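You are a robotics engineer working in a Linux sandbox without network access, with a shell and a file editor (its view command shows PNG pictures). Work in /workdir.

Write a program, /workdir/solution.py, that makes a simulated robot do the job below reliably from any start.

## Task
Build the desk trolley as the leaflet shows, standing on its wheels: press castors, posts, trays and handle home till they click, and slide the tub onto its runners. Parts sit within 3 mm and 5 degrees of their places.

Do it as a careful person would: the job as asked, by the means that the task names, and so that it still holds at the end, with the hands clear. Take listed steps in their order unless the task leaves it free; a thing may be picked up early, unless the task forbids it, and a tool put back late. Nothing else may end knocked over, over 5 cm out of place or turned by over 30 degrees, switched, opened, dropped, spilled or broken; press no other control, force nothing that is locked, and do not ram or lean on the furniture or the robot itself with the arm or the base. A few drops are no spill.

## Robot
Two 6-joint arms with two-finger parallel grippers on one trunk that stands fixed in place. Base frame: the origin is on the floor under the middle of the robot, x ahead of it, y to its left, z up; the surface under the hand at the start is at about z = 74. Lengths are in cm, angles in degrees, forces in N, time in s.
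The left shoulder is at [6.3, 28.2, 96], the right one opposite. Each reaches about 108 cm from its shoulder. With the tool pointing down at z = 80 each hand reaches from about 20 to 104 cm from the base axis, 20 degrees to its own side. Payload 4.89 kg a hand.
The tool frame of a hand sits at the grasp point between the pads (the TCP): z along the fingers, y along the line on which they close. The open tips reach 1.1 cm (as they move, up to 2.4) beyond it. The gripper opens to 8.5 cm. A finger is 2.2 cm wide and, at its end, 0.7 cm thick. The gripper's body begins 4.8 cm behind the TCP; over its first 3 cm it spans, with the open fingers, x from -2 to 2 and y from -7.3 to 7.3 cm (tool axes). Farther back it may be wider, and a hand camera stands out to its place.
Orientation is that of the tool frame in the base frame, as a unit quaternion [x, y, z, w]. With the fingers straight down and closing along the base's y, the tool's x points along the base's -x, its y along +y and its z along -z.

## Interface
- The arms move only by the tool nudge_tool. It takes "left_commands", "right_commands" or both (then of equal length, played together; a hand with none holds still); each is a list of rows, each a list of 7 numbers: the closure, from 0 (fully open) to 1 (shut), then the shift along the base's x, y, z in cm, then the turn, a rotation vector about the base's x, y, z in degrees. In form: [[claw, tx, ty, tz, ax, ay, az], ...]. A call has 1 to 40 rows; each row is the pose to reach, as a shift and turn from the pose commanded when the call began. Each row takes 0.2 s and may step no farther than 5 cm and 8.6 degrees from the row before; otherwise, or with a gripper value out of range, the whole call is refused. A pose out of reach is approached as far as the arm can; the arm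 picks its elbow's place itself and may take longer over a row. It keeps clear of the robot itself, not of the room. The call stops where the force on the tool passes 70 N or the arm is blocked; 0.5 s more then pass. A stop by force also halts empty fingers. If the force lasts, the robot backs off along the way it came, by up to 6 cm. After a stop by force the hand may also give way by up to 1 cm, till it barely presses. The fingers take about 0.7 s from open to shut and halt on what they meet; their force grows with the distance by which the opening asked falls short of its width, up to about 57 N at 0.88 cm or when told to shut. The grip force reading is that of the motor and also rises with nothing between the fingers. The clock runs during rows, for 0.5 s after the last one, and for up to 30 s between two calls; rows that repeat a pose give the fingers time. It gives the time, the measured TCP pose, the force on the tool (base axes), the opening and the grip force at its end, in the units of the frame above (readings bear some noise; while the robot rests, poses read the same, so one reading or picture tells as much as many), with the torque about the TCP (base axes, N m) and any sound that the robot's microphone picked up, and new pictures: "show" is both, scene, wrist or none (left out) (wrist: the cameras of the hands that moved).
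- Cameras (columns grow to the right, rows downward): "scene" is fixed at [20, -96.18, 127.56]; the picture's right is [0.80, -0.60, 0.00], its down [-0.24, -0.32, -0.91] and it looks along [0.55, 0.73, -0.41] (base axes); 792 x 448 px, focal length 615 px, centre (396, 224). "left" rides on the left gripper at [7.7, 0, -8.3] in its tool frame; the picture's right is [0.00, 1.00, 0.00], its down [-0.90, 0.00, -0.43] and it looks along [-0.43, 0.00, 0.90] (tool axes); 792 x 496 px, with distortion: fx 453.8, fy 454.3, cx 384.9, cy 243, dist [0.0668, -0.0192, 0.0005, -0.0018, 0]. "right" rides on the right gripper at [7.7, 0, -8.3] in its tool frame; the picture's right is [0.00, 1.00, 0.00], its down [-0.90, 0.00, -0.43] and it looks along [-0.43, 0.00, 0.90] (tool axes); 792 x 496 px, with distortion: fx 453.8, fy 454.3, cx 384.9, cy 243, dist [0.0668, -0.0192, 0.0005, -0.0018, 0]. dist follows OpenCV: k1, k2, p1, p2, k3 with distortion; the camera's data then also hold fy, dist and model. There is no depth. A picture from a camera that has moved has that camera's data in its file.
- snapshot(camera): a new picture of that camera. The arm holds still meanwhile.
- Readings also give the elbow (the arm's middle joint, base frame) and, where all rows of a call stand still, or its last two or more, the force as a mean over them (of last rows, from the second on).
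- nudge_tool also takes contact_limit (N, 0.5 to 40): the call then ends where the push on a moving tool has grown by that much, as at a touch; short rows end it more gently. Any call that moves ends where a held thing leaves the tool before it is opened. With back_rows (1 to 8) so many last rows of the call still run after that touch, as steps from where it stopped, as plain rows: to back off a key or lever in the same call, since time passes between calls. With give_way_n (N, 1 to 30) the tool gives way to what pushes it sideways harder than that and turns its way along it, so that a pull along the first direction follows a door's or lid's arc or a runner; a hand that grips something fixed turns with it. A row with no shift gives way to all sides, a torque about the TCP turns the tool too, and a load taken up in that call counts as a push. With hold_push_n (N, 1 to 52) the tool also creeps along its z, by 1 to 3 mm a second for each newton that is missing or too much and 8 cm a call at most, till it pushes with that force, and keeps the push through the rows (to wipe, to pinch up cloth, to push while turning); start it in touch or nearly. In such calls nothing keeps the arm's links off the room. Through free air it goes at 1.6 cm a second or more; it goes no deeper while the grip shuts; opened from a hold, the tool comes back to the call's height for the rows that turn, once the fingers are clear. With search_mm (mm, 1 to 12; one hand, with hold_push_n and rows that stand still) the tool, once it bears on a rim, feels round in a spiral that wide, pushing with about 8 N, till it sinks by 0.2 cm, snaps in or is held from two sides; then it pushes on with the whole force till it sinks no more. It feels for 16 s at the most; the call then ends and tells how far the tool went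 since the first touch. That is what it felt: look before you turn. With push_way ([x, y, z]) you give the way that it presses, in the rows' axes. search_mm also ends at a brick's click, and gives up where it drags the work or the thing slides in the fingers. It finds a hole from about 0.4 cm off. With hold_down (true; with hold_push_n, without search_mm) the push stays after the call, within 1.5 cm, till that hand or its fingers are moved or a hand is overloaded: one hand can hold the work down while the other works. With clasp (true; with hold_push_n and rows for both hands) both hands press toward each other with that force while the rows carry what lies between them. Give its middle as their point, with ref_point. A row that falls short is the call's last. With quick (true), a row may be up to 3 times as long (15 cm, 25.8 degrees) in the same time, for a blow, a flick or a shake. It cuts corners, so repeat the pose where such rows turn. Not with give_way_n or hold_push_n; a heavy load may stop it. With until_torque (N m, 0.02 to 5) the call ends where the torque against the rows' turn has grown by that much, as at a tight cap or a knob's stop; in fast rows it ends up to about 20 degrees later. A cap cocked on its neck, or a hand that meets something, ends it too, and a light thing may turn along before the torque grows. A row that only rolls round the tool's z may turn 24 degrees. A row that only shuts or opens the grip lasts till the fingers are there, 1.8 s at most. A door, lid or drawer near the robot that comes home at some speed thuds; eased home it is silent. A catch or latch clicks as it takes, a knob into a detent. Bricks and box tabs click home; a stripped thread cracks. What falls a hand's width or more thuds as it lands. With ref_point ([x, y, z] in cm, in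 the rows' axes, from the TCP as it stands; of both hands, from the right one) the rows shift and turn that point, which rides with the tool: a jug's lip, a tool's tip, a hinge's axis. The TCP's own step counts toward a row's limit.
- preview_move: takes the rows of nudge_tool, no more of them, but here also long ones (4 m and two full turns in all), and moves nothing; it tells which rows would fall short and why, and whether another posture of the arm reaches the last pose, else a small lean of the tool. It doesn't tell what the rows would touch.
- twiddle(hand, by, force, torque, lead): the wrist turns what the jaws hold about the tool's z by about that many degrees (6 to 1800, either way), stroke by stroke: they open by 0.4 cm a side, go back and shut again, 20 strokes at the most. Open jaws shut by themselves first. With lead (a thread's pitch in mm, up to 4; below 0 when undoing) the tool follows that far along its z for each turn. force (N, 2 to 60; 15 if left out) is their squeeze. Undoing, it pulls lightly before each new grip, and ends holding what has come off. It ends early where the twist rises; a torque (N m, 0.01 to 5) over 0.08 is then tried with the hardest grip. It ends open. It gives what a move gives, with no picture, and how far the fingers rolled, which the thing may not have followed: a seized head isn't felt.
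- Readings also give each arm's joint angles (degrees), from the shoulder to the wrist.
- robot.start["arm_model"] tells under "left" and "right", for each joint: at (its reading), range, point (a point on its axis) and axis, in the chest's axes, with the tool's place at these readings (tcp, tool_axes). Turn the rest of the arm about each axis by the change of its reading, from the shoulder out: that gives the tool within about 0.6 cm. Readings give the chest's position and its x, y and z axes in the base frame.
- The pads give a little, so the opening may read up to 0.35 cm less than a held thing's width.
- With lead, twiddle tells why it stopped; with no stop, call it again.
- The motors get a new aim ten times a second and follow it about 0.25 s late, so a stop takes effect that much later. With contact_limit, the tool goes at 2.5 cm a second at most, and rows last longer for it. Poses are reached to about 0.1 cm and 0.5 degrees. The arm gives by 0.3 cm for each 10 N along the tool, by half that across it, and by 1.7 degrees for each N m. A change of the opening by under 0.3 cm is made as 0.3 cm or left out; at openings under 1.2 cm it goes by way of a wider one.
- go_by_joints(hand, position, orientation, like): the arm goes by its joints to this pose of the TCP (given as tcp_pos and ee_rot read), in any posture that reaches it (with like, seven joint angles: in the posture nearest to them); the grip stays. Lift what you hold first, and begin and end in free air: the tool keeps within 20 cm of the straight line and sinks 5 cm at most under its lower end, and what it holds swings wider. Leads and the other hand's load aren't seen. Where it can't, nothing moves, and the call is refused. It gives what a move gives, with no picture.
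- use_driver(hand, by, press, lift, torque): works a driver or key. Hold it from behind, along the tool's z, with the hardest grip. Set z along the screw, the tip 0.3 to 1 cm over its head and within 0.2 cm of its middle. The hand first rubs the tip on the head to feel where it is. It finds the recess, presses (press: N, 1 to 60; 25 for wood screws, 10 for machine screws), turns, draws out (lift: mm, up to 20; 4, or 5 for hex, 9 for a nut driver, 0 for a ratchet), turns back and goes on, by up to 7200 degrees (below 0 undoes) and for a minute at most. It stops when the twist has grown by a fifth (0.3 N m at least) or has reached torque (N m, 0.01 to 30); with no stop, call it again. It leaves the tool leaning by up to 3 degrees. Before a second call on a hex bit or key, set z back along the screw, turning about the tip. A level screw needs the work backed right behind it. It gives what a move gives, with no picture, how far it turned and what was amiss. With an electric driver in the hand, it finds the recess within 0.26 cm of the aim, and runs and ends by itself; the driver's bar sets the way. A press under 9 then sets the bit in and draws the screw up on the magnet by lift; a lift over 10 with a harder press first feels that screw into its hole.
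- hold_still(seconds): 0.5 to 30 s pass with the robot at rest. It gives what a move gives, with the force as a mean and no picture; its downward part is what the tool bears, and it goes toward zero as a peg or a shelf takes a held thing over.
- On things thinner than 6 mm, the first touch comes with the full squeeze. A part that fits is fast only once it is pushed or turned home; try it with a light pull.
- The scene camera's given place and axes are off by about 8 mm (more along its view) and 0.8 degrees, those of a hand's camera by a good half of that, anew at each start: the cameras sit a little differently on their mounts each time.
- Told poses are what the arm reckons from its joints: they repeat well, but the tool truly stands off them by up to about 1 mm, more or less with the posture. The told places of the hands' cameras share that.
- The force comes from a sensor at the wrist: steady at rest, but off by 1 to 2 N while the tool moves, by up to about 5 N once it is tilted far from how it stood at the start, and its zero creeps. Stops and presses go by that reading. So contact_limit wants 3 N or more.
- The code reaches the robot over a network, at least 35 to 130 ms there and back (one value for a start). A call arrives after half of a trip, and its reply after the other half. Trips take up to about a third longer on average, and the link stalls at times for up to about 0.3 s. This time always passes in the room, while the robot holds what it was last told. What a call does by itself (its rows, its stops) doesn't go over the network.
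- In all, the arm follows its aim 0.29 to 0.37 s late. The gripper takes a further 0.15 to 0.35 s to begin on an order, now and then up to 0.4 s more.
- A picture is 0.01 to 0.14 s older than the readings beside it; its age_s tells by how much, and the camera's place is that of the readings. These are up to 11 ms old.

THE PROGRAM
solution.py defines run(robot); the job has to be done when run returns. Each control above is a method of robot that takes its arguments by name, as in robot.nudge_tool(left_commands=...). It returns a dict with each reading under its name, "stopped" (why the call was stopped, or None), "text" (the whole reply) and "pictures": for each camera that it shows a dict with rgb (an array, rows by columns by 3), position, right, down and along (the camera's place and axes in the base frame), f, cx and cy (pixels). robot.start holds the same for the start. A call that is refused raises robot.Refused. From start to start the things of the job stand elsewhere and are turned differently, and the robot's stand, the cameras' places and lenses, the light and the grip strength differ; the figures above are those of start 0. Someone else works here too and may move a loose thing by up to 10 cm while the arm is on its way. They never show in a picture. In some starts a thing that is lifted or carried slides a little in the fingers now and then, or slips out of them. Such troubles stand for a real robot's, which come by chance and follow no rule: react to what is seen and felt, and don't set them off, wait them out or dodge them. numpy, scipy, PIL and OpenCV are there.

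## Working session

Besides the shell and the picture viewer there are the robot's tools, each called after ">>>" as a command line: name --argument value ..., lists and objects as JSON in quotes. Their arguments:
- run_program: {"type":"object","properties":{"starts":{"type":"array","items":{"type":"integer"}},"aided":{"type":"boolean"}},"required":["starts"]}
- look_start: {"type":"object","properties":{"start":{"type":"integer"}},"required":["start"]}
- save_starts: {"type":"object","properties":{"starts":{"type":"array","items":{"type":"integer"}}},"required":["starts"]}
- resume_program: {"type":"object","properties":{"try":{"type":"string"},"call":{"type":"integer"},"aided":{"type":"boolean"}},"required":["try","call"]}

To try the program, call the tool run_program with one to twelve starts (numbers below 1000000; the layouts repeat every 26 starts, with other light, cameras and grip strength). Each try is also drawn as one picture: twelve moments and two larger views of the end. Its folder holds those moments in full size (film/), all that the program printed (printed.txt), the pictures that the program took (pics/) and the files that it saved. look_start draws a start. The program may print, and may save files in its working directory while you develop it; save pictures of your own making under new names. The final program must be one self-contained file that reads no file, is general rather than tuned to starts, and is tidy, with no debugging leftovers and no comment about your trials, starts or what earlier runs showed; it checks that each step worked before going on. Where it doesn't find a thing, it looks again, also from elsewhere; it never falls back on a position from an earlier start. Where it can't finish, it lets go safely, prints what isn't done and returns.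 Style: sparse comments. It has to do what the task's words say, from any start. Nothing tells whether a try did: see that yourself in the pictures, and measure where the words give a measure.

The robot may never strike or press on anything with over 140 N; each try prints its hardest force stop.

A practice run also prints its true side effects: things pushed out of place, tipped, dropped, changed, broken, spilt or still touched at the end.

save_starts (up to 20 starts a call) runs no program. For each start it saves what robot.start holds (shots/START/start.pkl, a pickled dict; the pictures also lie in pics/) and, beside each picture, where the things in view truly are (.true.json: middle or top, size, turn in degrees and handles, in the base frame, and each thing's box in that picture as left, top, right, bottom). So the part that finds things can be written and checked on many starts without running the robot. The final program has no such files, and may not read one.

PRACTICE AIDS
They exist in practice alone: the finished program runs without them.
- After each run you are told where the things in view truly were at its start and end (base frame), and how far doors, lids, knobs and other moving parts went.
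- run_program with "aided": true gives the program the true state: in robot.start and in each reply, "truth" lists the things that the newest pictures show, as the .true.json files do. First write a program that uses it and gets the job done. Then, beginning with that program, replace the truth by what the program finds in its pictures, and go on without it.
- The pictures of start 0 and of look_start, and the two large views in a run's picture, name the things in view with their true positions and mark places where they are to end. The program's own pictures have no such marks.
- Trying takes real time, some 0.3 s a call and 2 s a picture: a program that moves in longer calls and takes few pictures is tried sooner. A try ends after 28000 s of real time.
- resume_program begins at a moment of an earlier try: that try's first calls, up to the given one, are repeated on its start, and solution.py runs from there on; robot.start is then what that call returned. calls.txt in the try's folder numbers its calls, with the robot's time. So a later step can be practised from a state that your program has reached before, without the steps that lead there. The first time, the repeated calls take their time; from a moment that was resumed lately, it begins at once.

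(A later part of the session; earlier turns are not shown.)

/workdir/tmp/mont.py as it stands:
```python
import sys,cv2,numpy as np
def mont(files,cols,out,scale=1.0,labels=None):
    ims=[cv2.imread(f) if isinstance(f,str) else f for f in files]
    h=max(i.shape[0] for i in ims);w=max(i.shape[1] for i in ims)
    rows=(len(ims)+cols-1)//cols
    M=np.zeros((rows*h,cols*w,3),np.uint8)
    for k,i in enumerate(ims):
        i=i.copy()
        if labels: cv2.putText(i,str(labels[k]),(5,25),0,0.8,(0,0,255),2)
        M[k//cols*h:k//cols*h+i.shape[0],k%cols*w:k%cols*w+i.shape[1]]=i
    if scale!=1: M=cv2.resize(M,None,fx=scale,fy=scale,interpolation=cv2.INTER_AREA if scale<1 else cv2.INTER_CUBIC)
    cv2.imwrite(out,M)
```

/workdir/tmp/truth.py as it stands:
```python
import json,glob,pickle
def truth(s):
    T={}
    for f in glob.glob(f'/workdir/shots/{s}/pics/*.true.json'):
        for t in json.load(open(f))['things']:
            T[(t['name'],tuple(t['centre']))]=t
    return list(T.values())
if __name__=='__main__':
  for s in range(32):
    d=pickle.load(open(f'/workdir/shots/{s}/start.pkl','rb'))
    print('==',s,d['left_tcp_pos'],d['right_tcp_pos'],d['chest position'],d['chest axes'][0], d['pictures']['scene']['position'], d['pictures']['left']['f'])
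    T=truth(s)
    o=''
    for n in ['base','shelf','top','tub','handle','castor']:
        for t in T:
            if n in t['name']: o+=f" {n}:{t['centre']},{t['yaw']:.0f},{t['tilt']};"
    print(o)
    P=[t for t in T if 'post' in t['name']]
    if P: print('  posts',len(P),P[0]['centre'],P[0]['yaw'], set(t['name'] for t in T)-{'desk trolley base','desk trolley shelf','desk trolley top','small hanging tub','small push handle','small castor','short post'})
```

```bash
cd /workdir; ls runs/004_start0 runs/004_start0/*/; cat runs/004_start0/calls.txt | head -20; python3 -c "
import sys; sys.path.insert(0,'tmp')
from mont import *
d='runs/004_start0/'
mont([cv2.imread(d+f'leaf{i}.png')[::-1,::-1] for i in (1,2,3,4)],2,'tmp/a.png',1.25)
mont([cv2.imread(d+f'leaf0.png')[::-1,::-1]],1,'tmp/b.png',2)
"
```

```text
runs/004_start0:
base0.pkl
base0.png
base1.pkl
base1.png
calls.txt
cast0.pkl
cast0.png
cast1.pkl
cast1.png
film
film.png
leaf0.pkl
leaf0.png
leaf1.pkl
leaf1.png
leaf2.pkl
leaf2.png
leaf3.pkl
leaf3.png
leaf4.pkl
leaf4.png
pics
post0.pkl
post0.png
printed.txt
shelf0.pkl
shelf0.png
solution.py
top0.pkl
top0.png
tub0.pkl
tub0.png

runs/004_start0/film/:
00_0s.png
01_6s.png
02_6s.png
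03_12s.png
04_12s.png
05_19s.png
06_19s.png
07_25s.png
08_25s.png
09_31s.png
10_31s.png
11_33s.png

runs/004_start0/pics/:
000_left.json
000_left.png
000_right.json
000_right.png
000_scene.json
000_scene.png
002_right.json
002_right.png
003_right.json
003_right.png
005_right.json
005_right.png
008_right.json
008_right.png
010_right.json
010_right.png
012_right.json
012_right.png
017_right.json
017_right.png
019_right.json
019_right.png
021_right.json
021_right.png
024_right.json
024_right.png
027_right.json
027_right.png
031_right.json
031_right.png
033_left.json
033_left.png
037_left.json
037_left.png
1 2.6 s nudge_tool
2 2.7 s snapshot
3 2.8 s snapshot
4 4.5 s nudge_tool
5 4.5 s snapshot
6 6.2 s nudge_tool
7 6.3 s snapshot
8 8.0 s nudge_tool
9 8.1 s snapshot
10 9.8 s nudge_tool
11 9.8 s snapshot
12 11.7 s nudge_tool
13 11.8 s preview_move
14 13.1 s nudge_tool
15 13.1 s snapshot
16 14.7 s nudge_tool
17 14.7 s snapshot
18 16.3 s nudge_tool
19 16.4 s snapshot
20 18.6 s nudge_tool
```

View /workdir/tmp/a.png

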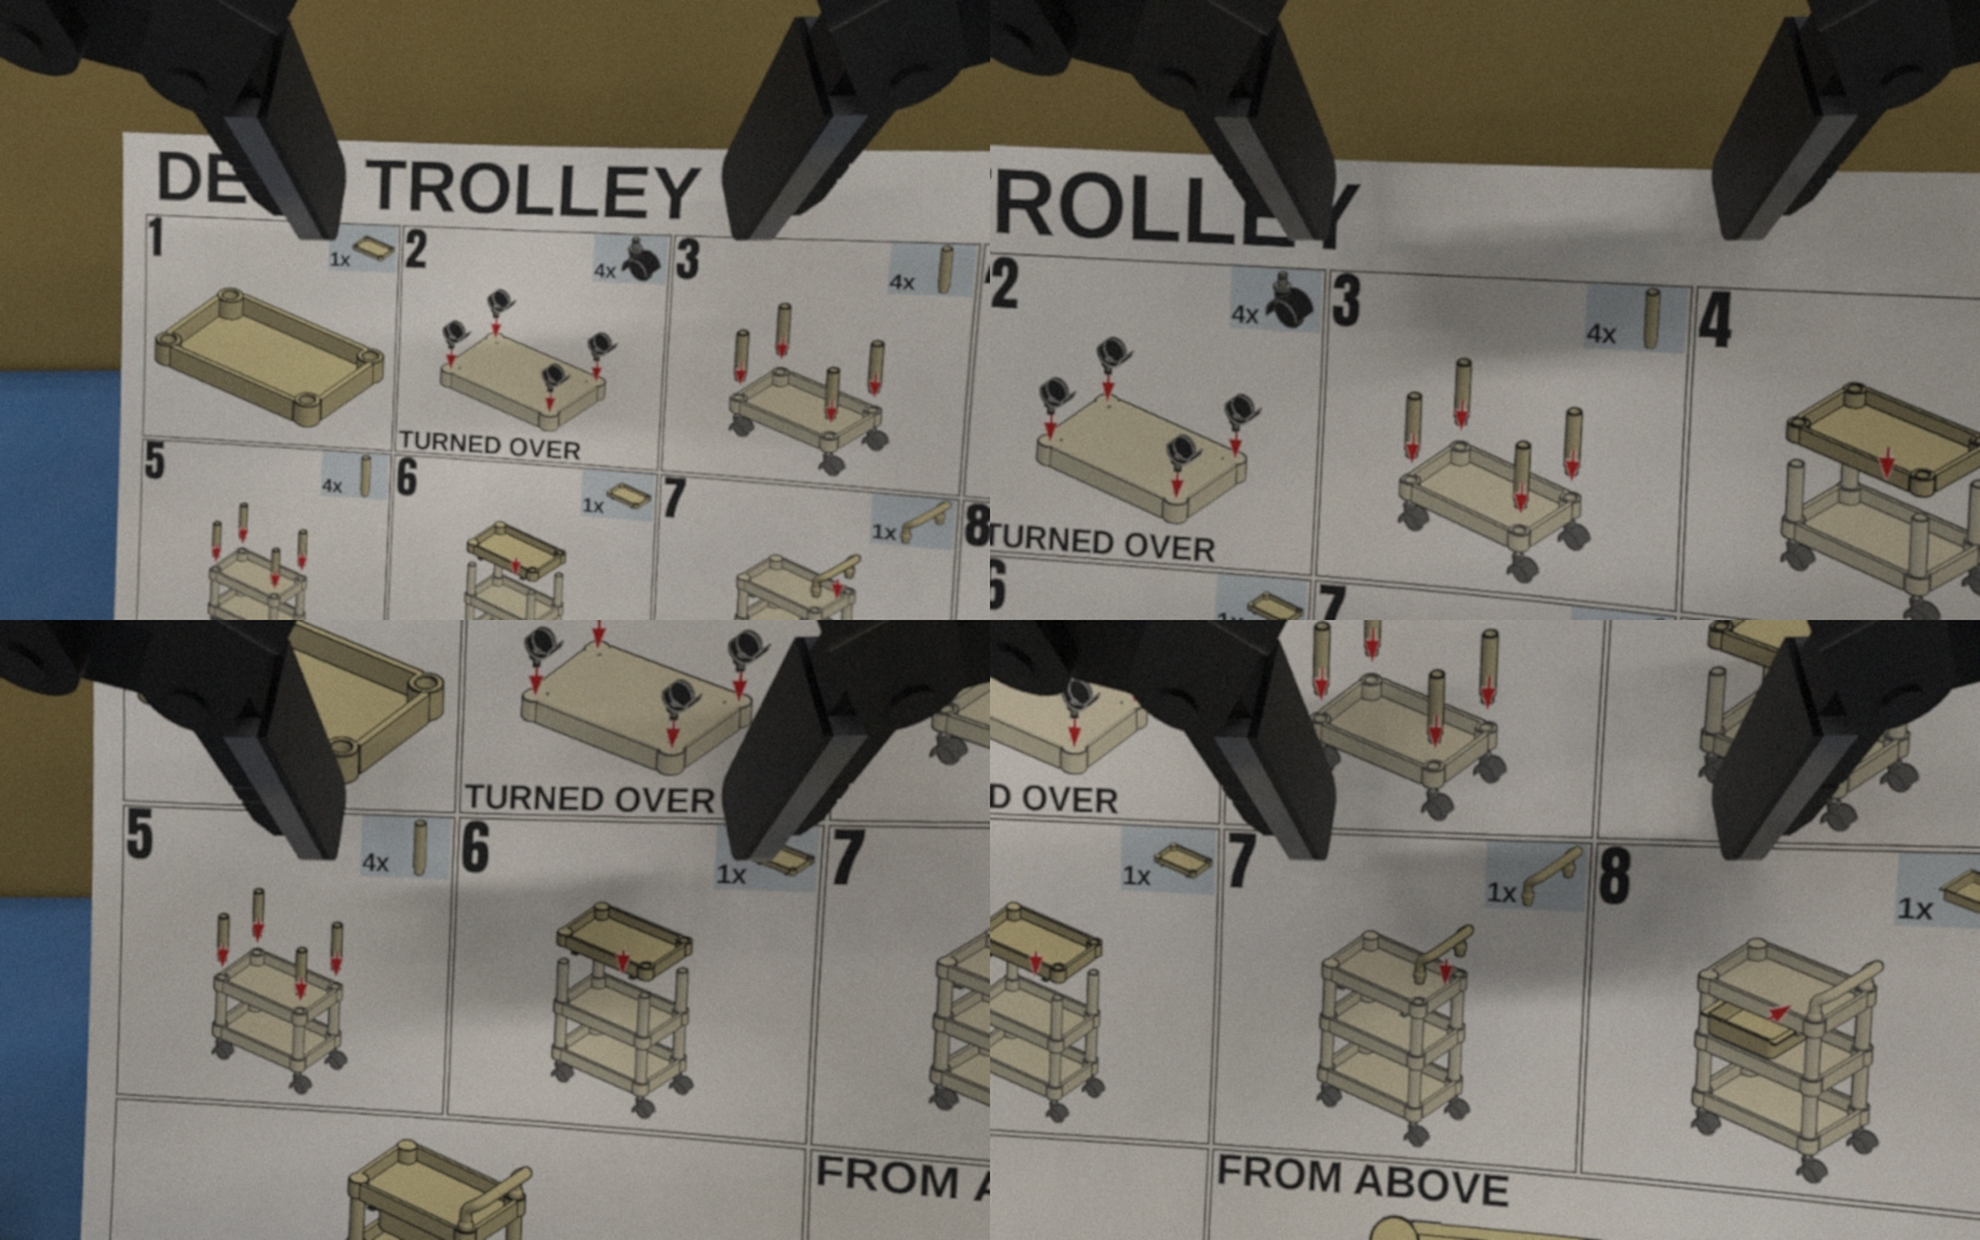

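```bash
cd /workdir; python3 -c "
import sys; sys.path.insert(0,'tmp')
from mont import *
d='runs/004_start0/'
mont([cv2.imread(d+f'{i}.png')[::-1,::-1] for i in ('base0','base1','cast0','cast1')],2,'tmp/a.png',1.25)
mont([cv2.imread(d+f'{i}.png')[::-1,::-1] for i in ('top0','tub0','post0','shelf0')],2,'tmp/b.png',1.25)
"
```

```text
(no output)
```

View /workdir/tmp/a.png

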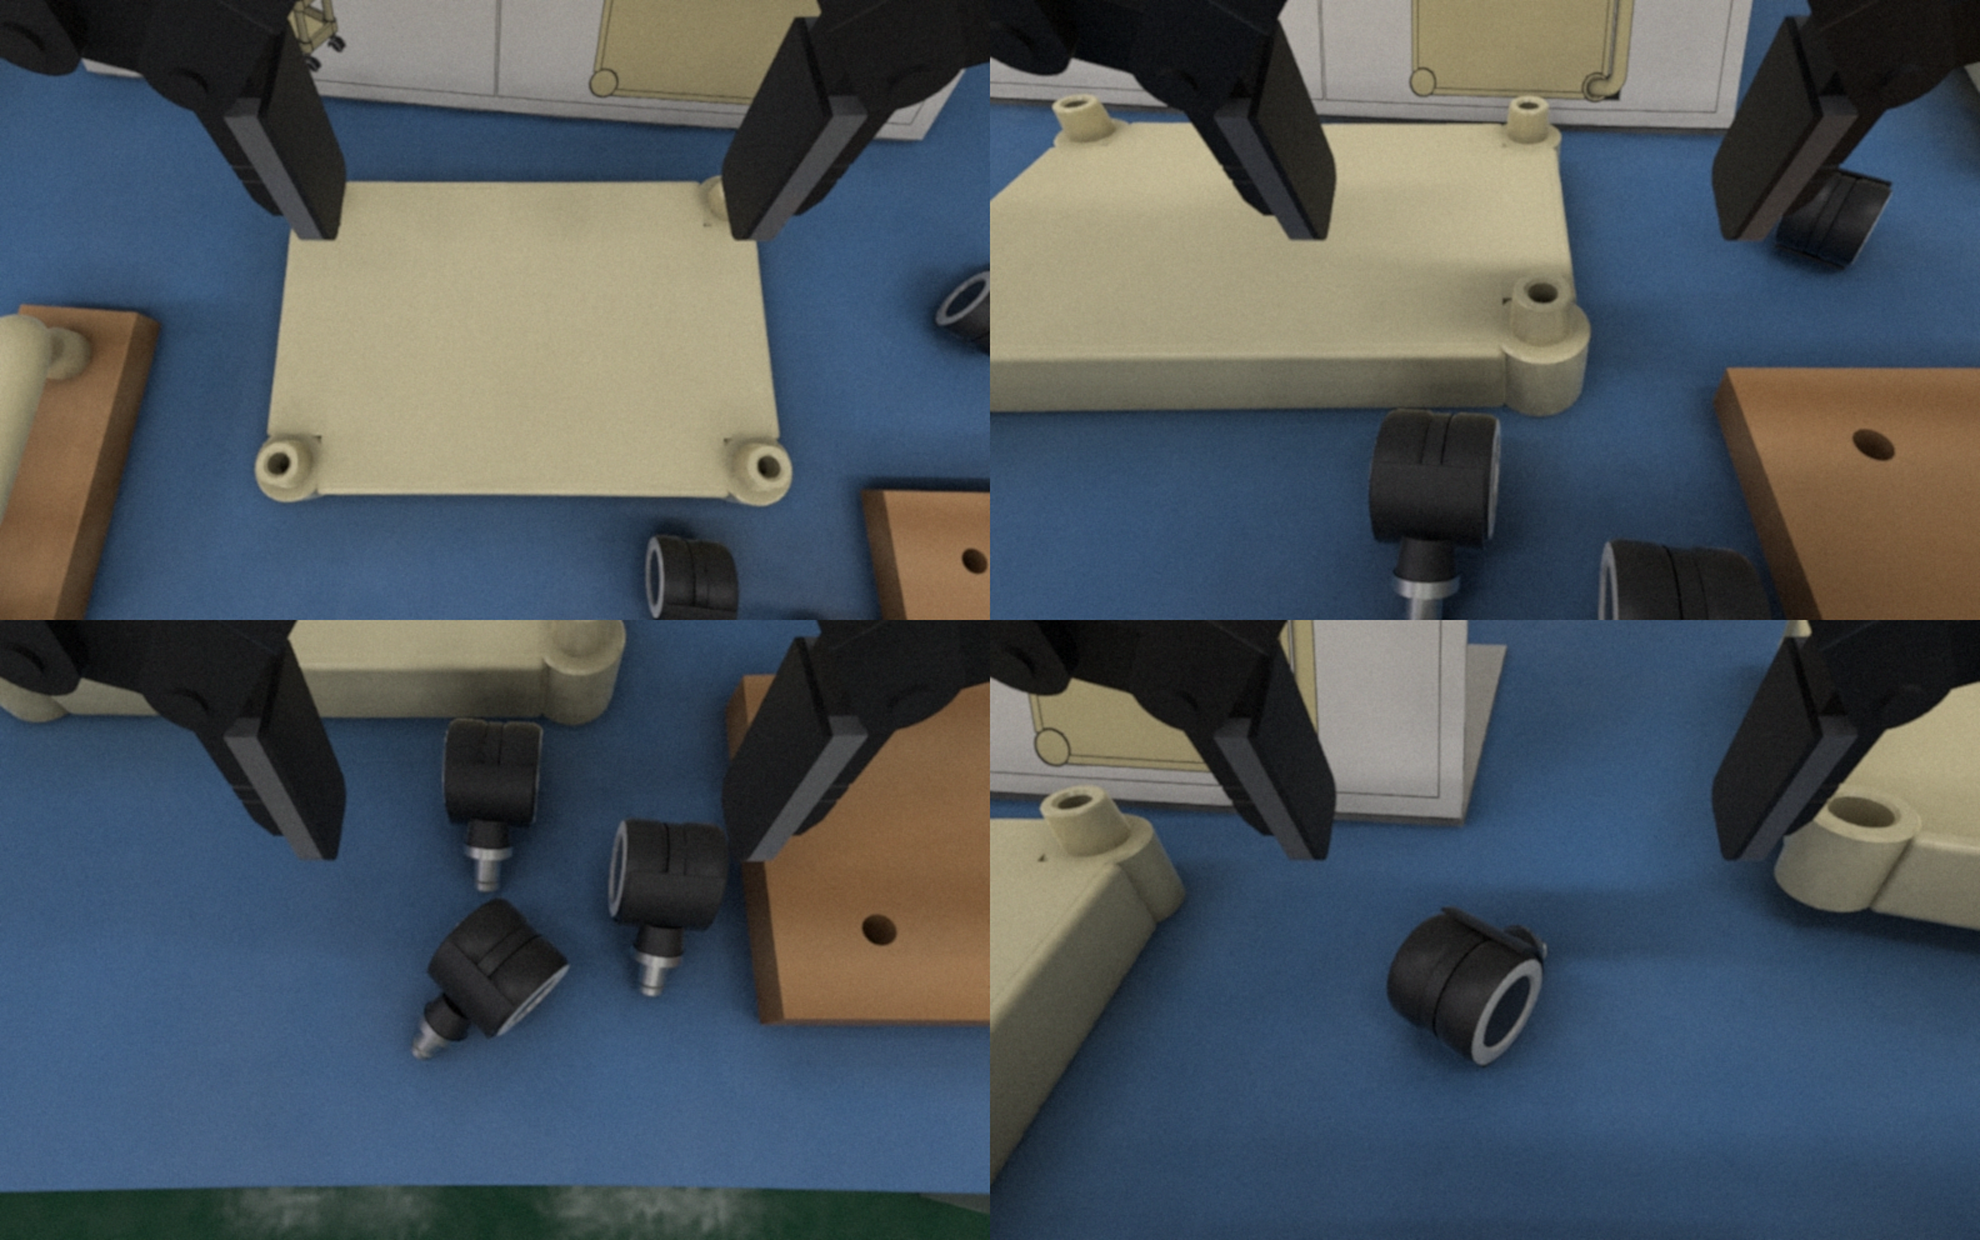

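View /workdir/tmp/b.png

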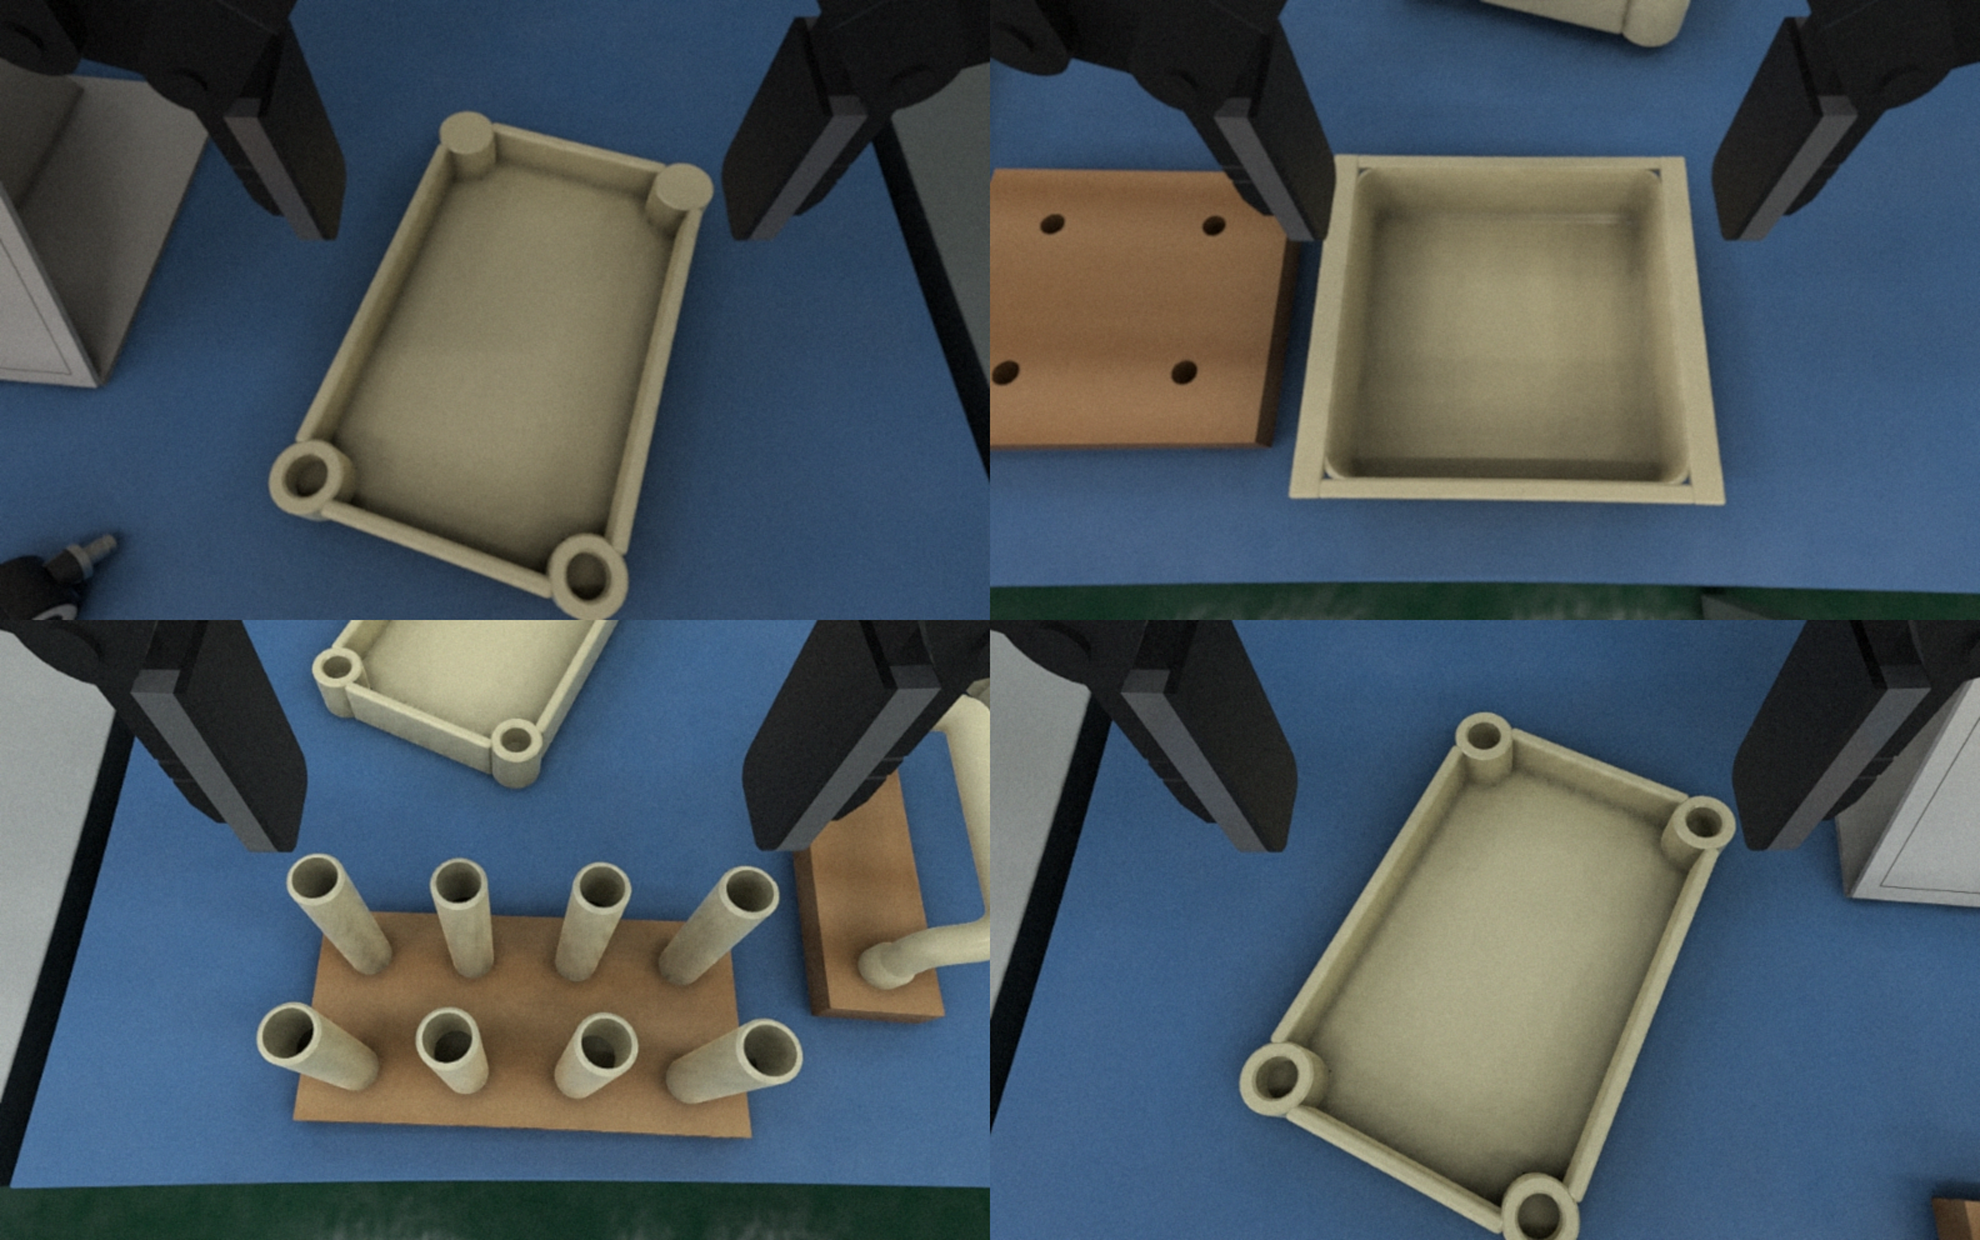

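```bash
cd /workdir
python3 -c "
import sys; sys.path.insert(0,'tmp')
from mont import *
fs=[];l=[]
for s in (1,2,3,4,7,9):
  for h in ('left','right'):
    fs.append(f'shots/{s}/pics/000_{h}.png'); l.append(f'{s}{h}')
mont(fs,4,'tmp/a.png',0.6,l)
import json
for s in range(8):
  for h in ('left','right'):
    j=json.load(open(f'shots/{s}/pics/000_{h}.json')); print(s,h,j['f'],j['fy'],j['cx'],j['cy'],j['dist'])
"
```

```text
0 left 453.8 454.3 384.9 243.0 [0.0668, -0.0192, 0.0005, -0.0018, 0]
0 right 453.8 454.3 384.9 243.0 [0.0668, -0.0192, 0.0005, -0.0018, 0]
1 left 453.8 454.3 384.9 243.0 [0.0668, -0.0192, 0.0005, -0.0018, 0]
1 right 453.8 454.3 384.9 243.0 [0.0668, -0.0192, 0.0005, -0.0018, 0]
2 left 453.8 454.3 384.9 243.0 [0.0668, -0.0192, 0.0005, -0.0018, 0]
2 right 453.8 454.3 384.9 243.0 [0.0668, -0.0192, 0.0005, -0.0018, 0]
3 left 453.8 454.3 384.9 243.0 [0.0668, -0.0192, 0.0005, -0.0018, 0]
3 right 453.8 454.3 384.9 243.0 [0.0668, -0.0192, 0.0005, -0.0018, 0]
4 left 453.8 454.3 384.9 243.0 [0.0668, -0.0192, 0.0005, -0.0018, 0]
4 right 453.8 454.3 384.9 243.0 [0.0668, -0.0192, 0.0005, -0.0018, 0]
5 left 453.8 454.3 384.9 243.0 [0.0668, -0.0192, 0.0005, -0.0018, 0]
5 right 453.8 454.3 384.9 243.0 [0.0668, -0.0192, 0.0005, -0.0018, 0]
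6 left 453.8 454.3 384.9 243.0 [0.0668, -0.0192, 0.0005, -0.0018, 0]
6 right 453.8 454.3 384.9 243.0 [0.0668, -0.0192, 0.0005, -0.0018, 0]
7 left 453.8 454.3 384.9 243.0 [0.0668, -0.0192, 0.0005, -0.0018, 0]
7 right 453.8 454.3 384.9 243.0 [0.0668, -0.0192, 0.0005, -0.0018, 0]
```

View /workdir/tmp/a.png

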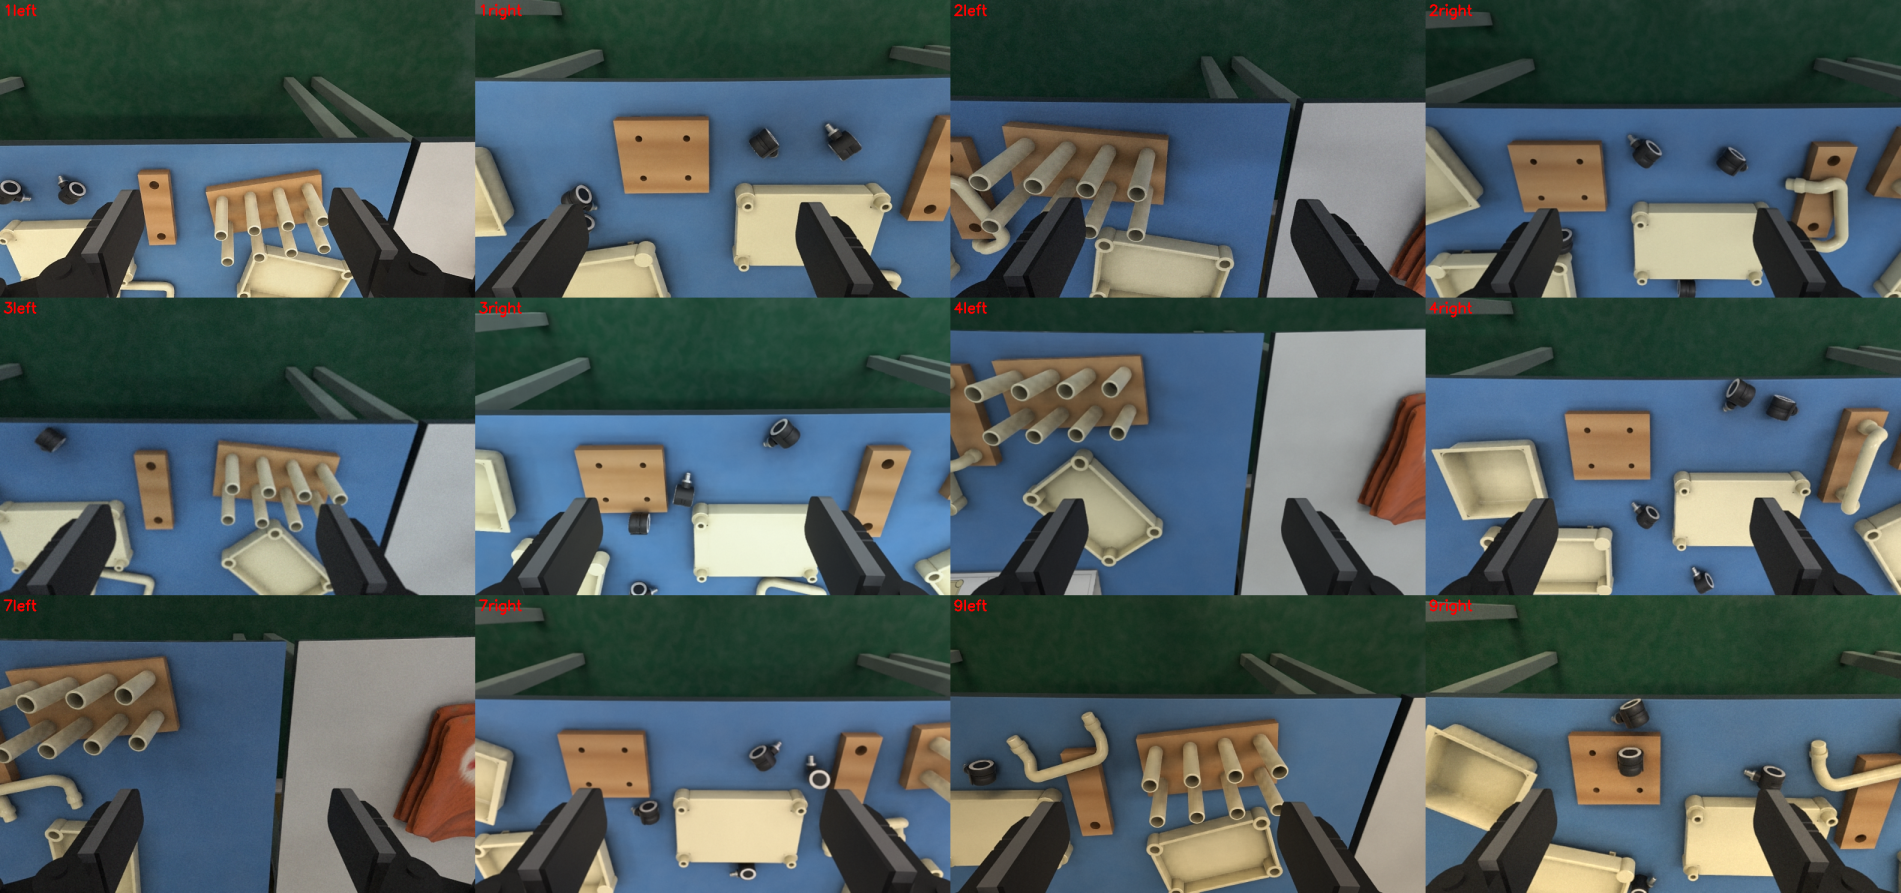

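```bash
cd /workdir; cat > dev/xlib.py <<'E'
import numpy as np, cv2, pickle, time
from scipy.spatial.transform import Rotation as Rot

DOWN = np.diag([-1.0, 1.0, -1.0])
MIR = np.diag([1.0, -1.0, 1.0])
def rz(d): return Rot.from_euler('z', d, degrees=True).as_matrix()
def ry(d): return Rot.from_euler('y', d, degrees=True).as_matrix()
def rx(d): return Rot.from_euler('x', d, degrees=True).as_matrix()
CAM_T = np.array([7.7, 0, -8.3])
LO = np.array([-170, -95, 2, -66, -170, -175.]); HI = np.array([170, 112, 164, 273, 170, 175.])

def ik(h, p, R):
    p = np.array(p, float)
    if h == 'left': p, R = MIR @ p, MIR @ R @ MIR
    w = p - 24.2 * R[:, 2] - [6, -42, 96]
    rho = np.hypot(w[0], w[1])
    q1 = np.degrees(np.arctan2(w[1], w[0]) - np.arcsin(13.4 / rho))
    th, b, c = Rot.from_matrix(rz(-q1) @ R @ DOWN).as_euler('YXZ', degrees=True)
    r = np.sqrt(rho ** 2 - 13.4 ** 2) - 10 * np.cos(np.radians(th)); z = w[2] + 10 * np.sin(np.radians(th))
    c4 = (r * r + z * z - 42.5 ** 2 - 39.2 ** 2) / (2 * 42.5 * 39.2)
    if abs(c4) > 1: return None
    q4 = np.arccos(c4)
    q2 = np.arctan2(r, z) - np.arctan2(39.2 * np.sin(q4), 42.5 + 39.2 * np.cos(q4))
    q2, q4 = np.degrees(q2), np.degrees(q4)
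    return np.array([q1, q2, q4, q2 + q4 - th, 90 - b, -c])

def fk(h, q):
    th = q[1] + q[2] - q[3]
    a, b = np.radians(q[1]), np.radians(q[1] + q[2])
    R = rz(q[0]) @ ry(th) @ rx(90 - q[4]) @ DOWN @ rz(q[5])
    w = np.array([42.5 * np.sin(a) + 39.2 * np.sin(b), 13.4, 42.5 * np.cos(a) + 39.2 * np.cos(b)]) + ry(th) @ [10, 0, 0]
    p = rz(q[0]) @ w + [6, -42, 96] + 24.2 * R[:, 2]
    return (MIR @ p, MIR @ R @ MIR) if h == 'left' else (p, R)

def ok(h, p, R):
    q = ik(h, p, R)
    return q is not None and (q > LO + 3).all() and (q < HI - 3).all() and q[2] > 10 and q[4] > 8

def campose(target, dist, yaw=0, pitch=0, roll=0):
    Rc = rz(yaw) @ ry(-pitch) @ rz(roll)
    R = Rc @ ry(25.4) @ DOWN
    along = R @ np.array([-0.429, 0, 0.903])
    return np.array(target) - along * dist - R @ CAM_T, R

class X:
    def __init__(s, robot):
        s.r = robot; s.last = robot.start
        s.p = {}; s.R = {}
        for h in ('left', 'right'): s.sync(h)
        s.g = {h: 0.0 for h in ('left', 'right')}
    def sync(s, h):
        s.p[h] = np.array(s.last[h + '_tcp_pos']); s.R[h] = Rot.from_quat(s.last[h + '_ee_rot']).as_matrix()
    def move(s, h, p=None, R=None, g=None, step=4.0, hold=0, quiet=False, **kw):
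        p = s.p[h] if p is None else np.array(p, float)
        R = s.R[h] if R is None else R
        if g is not None: s.g[h] = g
        q0, q1 = ik(h, s.p[h], s.R[h]), ik(h, p, R)
        if q1 is None: print('no ik', h, p); return None
        if q0 is None: q0 = np.delete(np.array(s.last[h + '_joint angles']), 2)
        n = int(max(1, np.ceil(np.linalg.norm(p - s.p[h]) / step)))
        while True:
            Rs = [s.R[h]] + [fk(h, q0 + (q1 - q0) * (i + 1) / n)[1] for i in range(n - 1)] + [R]
            if Rot.from_matrix(R @ s.R[h].T).magnitude() < 0.3: Rs = [Rot.from_rotvec(Rot.from_matrix(R @ s.R[h].T).as_rotvec() * i / n).as_matrix() @ s.R[h] for i in range(n + 1)]
            if max(np.degrees(Rot.from_matrix(Rs[i + 1] @ Rs[i].T).magnitude()) for i in range(n)) < 7: break
            n += 1
        ps = [s.p[h] + (p - s.p[h]) * i / n for i in range(n + 1)]
        i = 0
        while i < n:
            j = min(n, i + 18)
            rows = [[s.g[h], *(ps[k] - ps[i]), *np.degrees(Rot.from_matrix(Rs[k] @ Rs[i].T).as_rotvec())] for k in range(i + 1, j + 1)]
            if j == n: rows += [rows[-1]] * hold
            s.last = s.r.nudge_tool(**{h + '_commands': [[float(v) for v in r] for r in rows]}, **kw)
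            i = j
            if s.last['stopped']: break
        s.p[h], s.R[h] = p, R
        err = np.array(s.last[h + '_tcp_pos']) - p
        if s.last['stopped'] or np.linalg.norm(err) > 2.0 or 'hold_push_n' in kw or 'give_way_n' in kw:
            if not quiet: print('move', h, p.round(2), 'stopped', s.last['stopped'], 'err', err.round(2))
            s.sync(h)
        return s.last
    def st(s, h, tag=''):
        L = s.last
        extra = [l for l in L['text'].split('\n') if not l.startswith(('left_', 'right_', 'chest', 't:', 'left joints', 'right joints'))]
        print(tag, 't', L['t'], h, L[h + '_tcp_pos'], 'cmd', s.p[h].round(2), 'F', L[h + '_ft_force'], 'T', L[h + '_torque'], 'w', L[h + '_grip_width'], L[h + '_gripper_force'], extra)
    def snap(s, cam, name):
        r = s.r.snapshot(camera=cam)
        pic = r['pictures'][cam]
        pickle.dump(dict(pic=pic, cam=cam, truth=r.get('truth'), last={k: v for k, v in s.last.items() if k != 'pictures'}), open(name + '.pkl', 'wb'))
        cv2.imwrite(name + '.png', pic['rgb'][..., ::-1])
        return r
    def aim(s, h, target, dist, yaw=0, pitch=0, roll=0, **kw):
        p, R = campose(target, dist, yaw, pitch, roll)
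        if not ok(h, p, R): print('aim not ok', h, target, dist, yaw, pitch, roll); return None
        return s.move(h, p, R, **kw)
E
python3 -c "
import sys; sys.path.insert(0,'dev')
from xlib import *
print(ik('right',[57.67,-19.64,99.76],DOWN), ik('left',[52.28,29.62,103.23],DOWN))
print(ik('right',[89.7,-10.99,105.33],Rot.from_quat([0.001,0.967,-0.003,0.255]).as_matrix()))
import pickle
for n in ('post0','shelf0','top0'):
  L=pickle.load(open(f'runs/004_start0/{n}.pkl','rb'))['last']
  for h in ('left','right'):
    q=ik(h,L[h+'_tcp_pos'],Rot.from_quat(L[h+'_ee_rot']).as_matrix()); print(h,q.round(1),L[h+'_joint angles'], fk(h,q)[0])
"
cat dev/xlib.py > solution.py; cat >> solution.py <<'E'

def run(robot):
    x = X(robot)
    t0=time.time()
    k=0
    B=[81.5,-11.5,77]
    for h,T,views in (('right',B,[(28,0,10,0),(28,0,10,70),(28,0,10,-70),(26,20,25,150),(26,0,40,0),(26,70,35,0),(26,-40,35,0),(26,70,30,-70),(22,0,20,0),(36,0,20,0),(28,20,15,-130)]),
                      ('left',[90,26,77],[(28,0,15,0),(28,0,15,70),(28,0,15,-70),(26,0,40,0),(26,-60,35,0),(26,30,35,0),(26,-50,30,60),(22,0,20,0),(36,0,25,0),(28,-10,25,150)])):
        for v in views:
            if x.aim(h,T,*v,hold=2): x.snap(h,f'cal_{h}{k}')
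            k+=1
        x.move(h,[60,-25 if h=='right' else 30,100],DOWN)
    print(time.time()-t0)
    h='right'
    x.move(h,[50,-25,95],DOWN)
    for k,(T,v) in enumerate([([66,-20,76],(17,0,70,0)),([66,-20,76],(15,40,65,0)),([66,-20,76],(15,-30,65,0)),([66,-20,76],(16,0,5,0))]):
        if x.aim(h,T,*v,hold=2): x.snap(h,f'side{k}')
    x.move(h,[55,-25,95],DOWN)
    x.move(h,[55,-47,95],DOWN)
    for k,(T,v) in enumerate([([68,-47,76],(22,0,75,0)),([68,-47,76],(22,40,70,0)),([68,-47,76],(24,0,10,0)),([68,-47,76],(24,0,30,60))]):
        if x.aim(h,T,*v,hold=2): x.snap(h,f'tub{k}')
    x.move(h,[75,-47,95],DOWN)
    for k,(T,v) in enumerate([([94,-51,77],(26,0,25,0)),([94,-51,77],(26,-40,45,0)),([94,-51,77],(26,40,45,0)),([94,-51,77],(26,0,25,70))]):
        if x.aim(h,T,*v,hold=2): x.snap(h,f'top{k}')
    h='left'
    for k,(T,v) in enumerate([([74.6,7,79],(24,0,25,0)),([74.6,7,79],(24,-70,40,0)),([74.6,7,79],(24,0,60,0)),([67,26,82],(24,0,15,0)),([67,26,82],(24,-60,45,0)),([67,26,80],(24,0,70,0))]):
        if x.aim(h,T,*v,hold=2): x.snap(h,f'lft{k}')
    print(time.time()-t0)
    import os; print(os.getcwd(), os.cpu_count())
E
```

```text
[  9.6313626   10.8302157   99.75543504 110.58565073  90.
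   9.6313626 ] [ -1.26663334  -2.18246878 108.53887696 106.35640817  90.
  -1.26663334]
[ 13.61006167  43.86206218  53.57503254 126.21247047  97.01720638
  11.92635374]
left [  2.4  25.1  88.3 107.8  89.8   2.3] [2.3, 25.2, 0.0, 88.3, 107.9, 89.8, 2.3] [67.   25.96 93.83]
right [-16.5  29.4  95.1 119.2  91.5 -16.5] [-16.5, 29.4, 0.0, 95.1, 119.2, 91.5, -16.4] [ 68.02 -47.08  85.79]
left [ 1.1 62.2 27.2 84.1 89.9  1. ] [1.0, 62.1, 0.0, 27.2, 84.1, 89.9, 1.0] [90.25 27.01 91.25]
right [-16.5  29.4  95.1 119.2  91.5 -16.5] [-16.5, 29.4, 0.0, 95.1, 119.2, 91.5, -16.4] [ 68.03 -47.08  85.78]
left [ -1.3  -2.2 108.5 106.3  90.   -1.3] [-1.3, -2.2, 0.0, 108.5, 106.3, 90.0, -1.3] [ 52.29  29.62 103.24]
right [-15.1  56.3  39.8  95.5  90.1 -15.1] [-15.1, 56.4, 0.0, 39.6, 95.4, 90.2, -15.1] [ 90.67 -51.01  91.15]
```

>>> run_program --starts '[0]' --aided true

```text
start 0: the program ran to its end; ended at 154 s after 89 calls; force stops 0; side effects: none; picture: runs/005_start0/film.png
truly, at the start (base frame, cm): desk trolley base middle [81.5, -11.5, 75.3], turned -90.0 degrees; small hanging tub middle [68.2, -46.8, 75.8], turned -91.0 degrees; small castor middle [65.5, -22.8, 74.7], turned -5.0 degrees; small castor middle [68.9, -17.8, 74.7], turned -5.0 degrees; small castor middle [84.4, -33.4, 74.7], turned 143.0 degrees; small castor middle [63.6, -16.3, 74.7], turned -46.0 degrees; short post middle [64.3, 33.3, 79.5], turned -92.0 degrees; short post middle [64.1, 28.3, 79.5], turned -92.0 degrees; short post middle [63.9, 23.3, 79.5], turned -92.0 degrees; short post middle [63.7, 18.3, 79.5], turned -92.0 degrees; desk trolley shelf middle [92.6, 27.0, 75.3], turned -26.0 degrees; desk trolley top middle [93.9, -50.8, 75.8], turned 162.0 degrees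; small push handle middle [74.6, 7.1, 78.3], turned -94.0 degrees; short post middle [69.7, 33.1, 79.5], turned -92.0 degrees; short post middle [69.5, 28.1, 79.5], turned -92.0 degrees; short post middle [69.3, 23.1, 79.5], turned -92.0 degrees
truly, at the end (base frame, cm): desk trolley base middle [81.5, -11.5, 75.3], turned -90.0 degrees; small hanging tub middle [68.2, -46.8, 75.8], turned -91.0 degrees; small castor middle [65.5, -22.8, 74.7], turned -5.0 degrees; small castor middle [68.9, -17.8, 74.7], turned -5.0 degrees; small castor middle [84.4, -33.4, 74.7], turned 143.0 degrees; small castor middle [63.6, -16.3, 74.7], turned -46.0 degrees; short post middle [64.3, 33.3, 79.5], turned -92.0 degrees; short post middle [64.1, 28.3, 79.5], turned -92.0 degrees; short post middle [63.9, 23.3, 79.5], turned -92.0 degrees; short post middle [63.7, 18.3, 79.5], turned -92.0 degrees; desk trolley shelf middle [92.6, 27.0, 75.3], turned -26.0 degrees; desk trolley top middle [93.9, -50.8, 75.8], turned 162.0 degrees; small push handle middle [74.6, 7.1, 78.3], turned -94.0 degrees; short post middle [69.7, 33.1, 79.5], turned -92.0 degrees; short post middle [69.5, 28.1, 79.5], turned -92.0 degrees; short post middle [69.3, 23.1, 79.5], turned -92.0 degrees
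aim not ok left [90, 26, 77] 28 0 15 0
55.54350256919861
93.62654995918274
/workdir/runs/005_start0 2
```

```bash
cd /workdir; python3 -c "
import sys; sys.path.insert(0,'tmp')
from mont import *
d='runs/005_start0/'
mont([cv2.imread(d+f'{i}.png')[::-1,::-1] for i in ('side0','side1','side2','tub0','tub1','top1','lft0','lft1','lft2')],3,'tmp/a.png',0.84)
"
```

```text
(no output)
```

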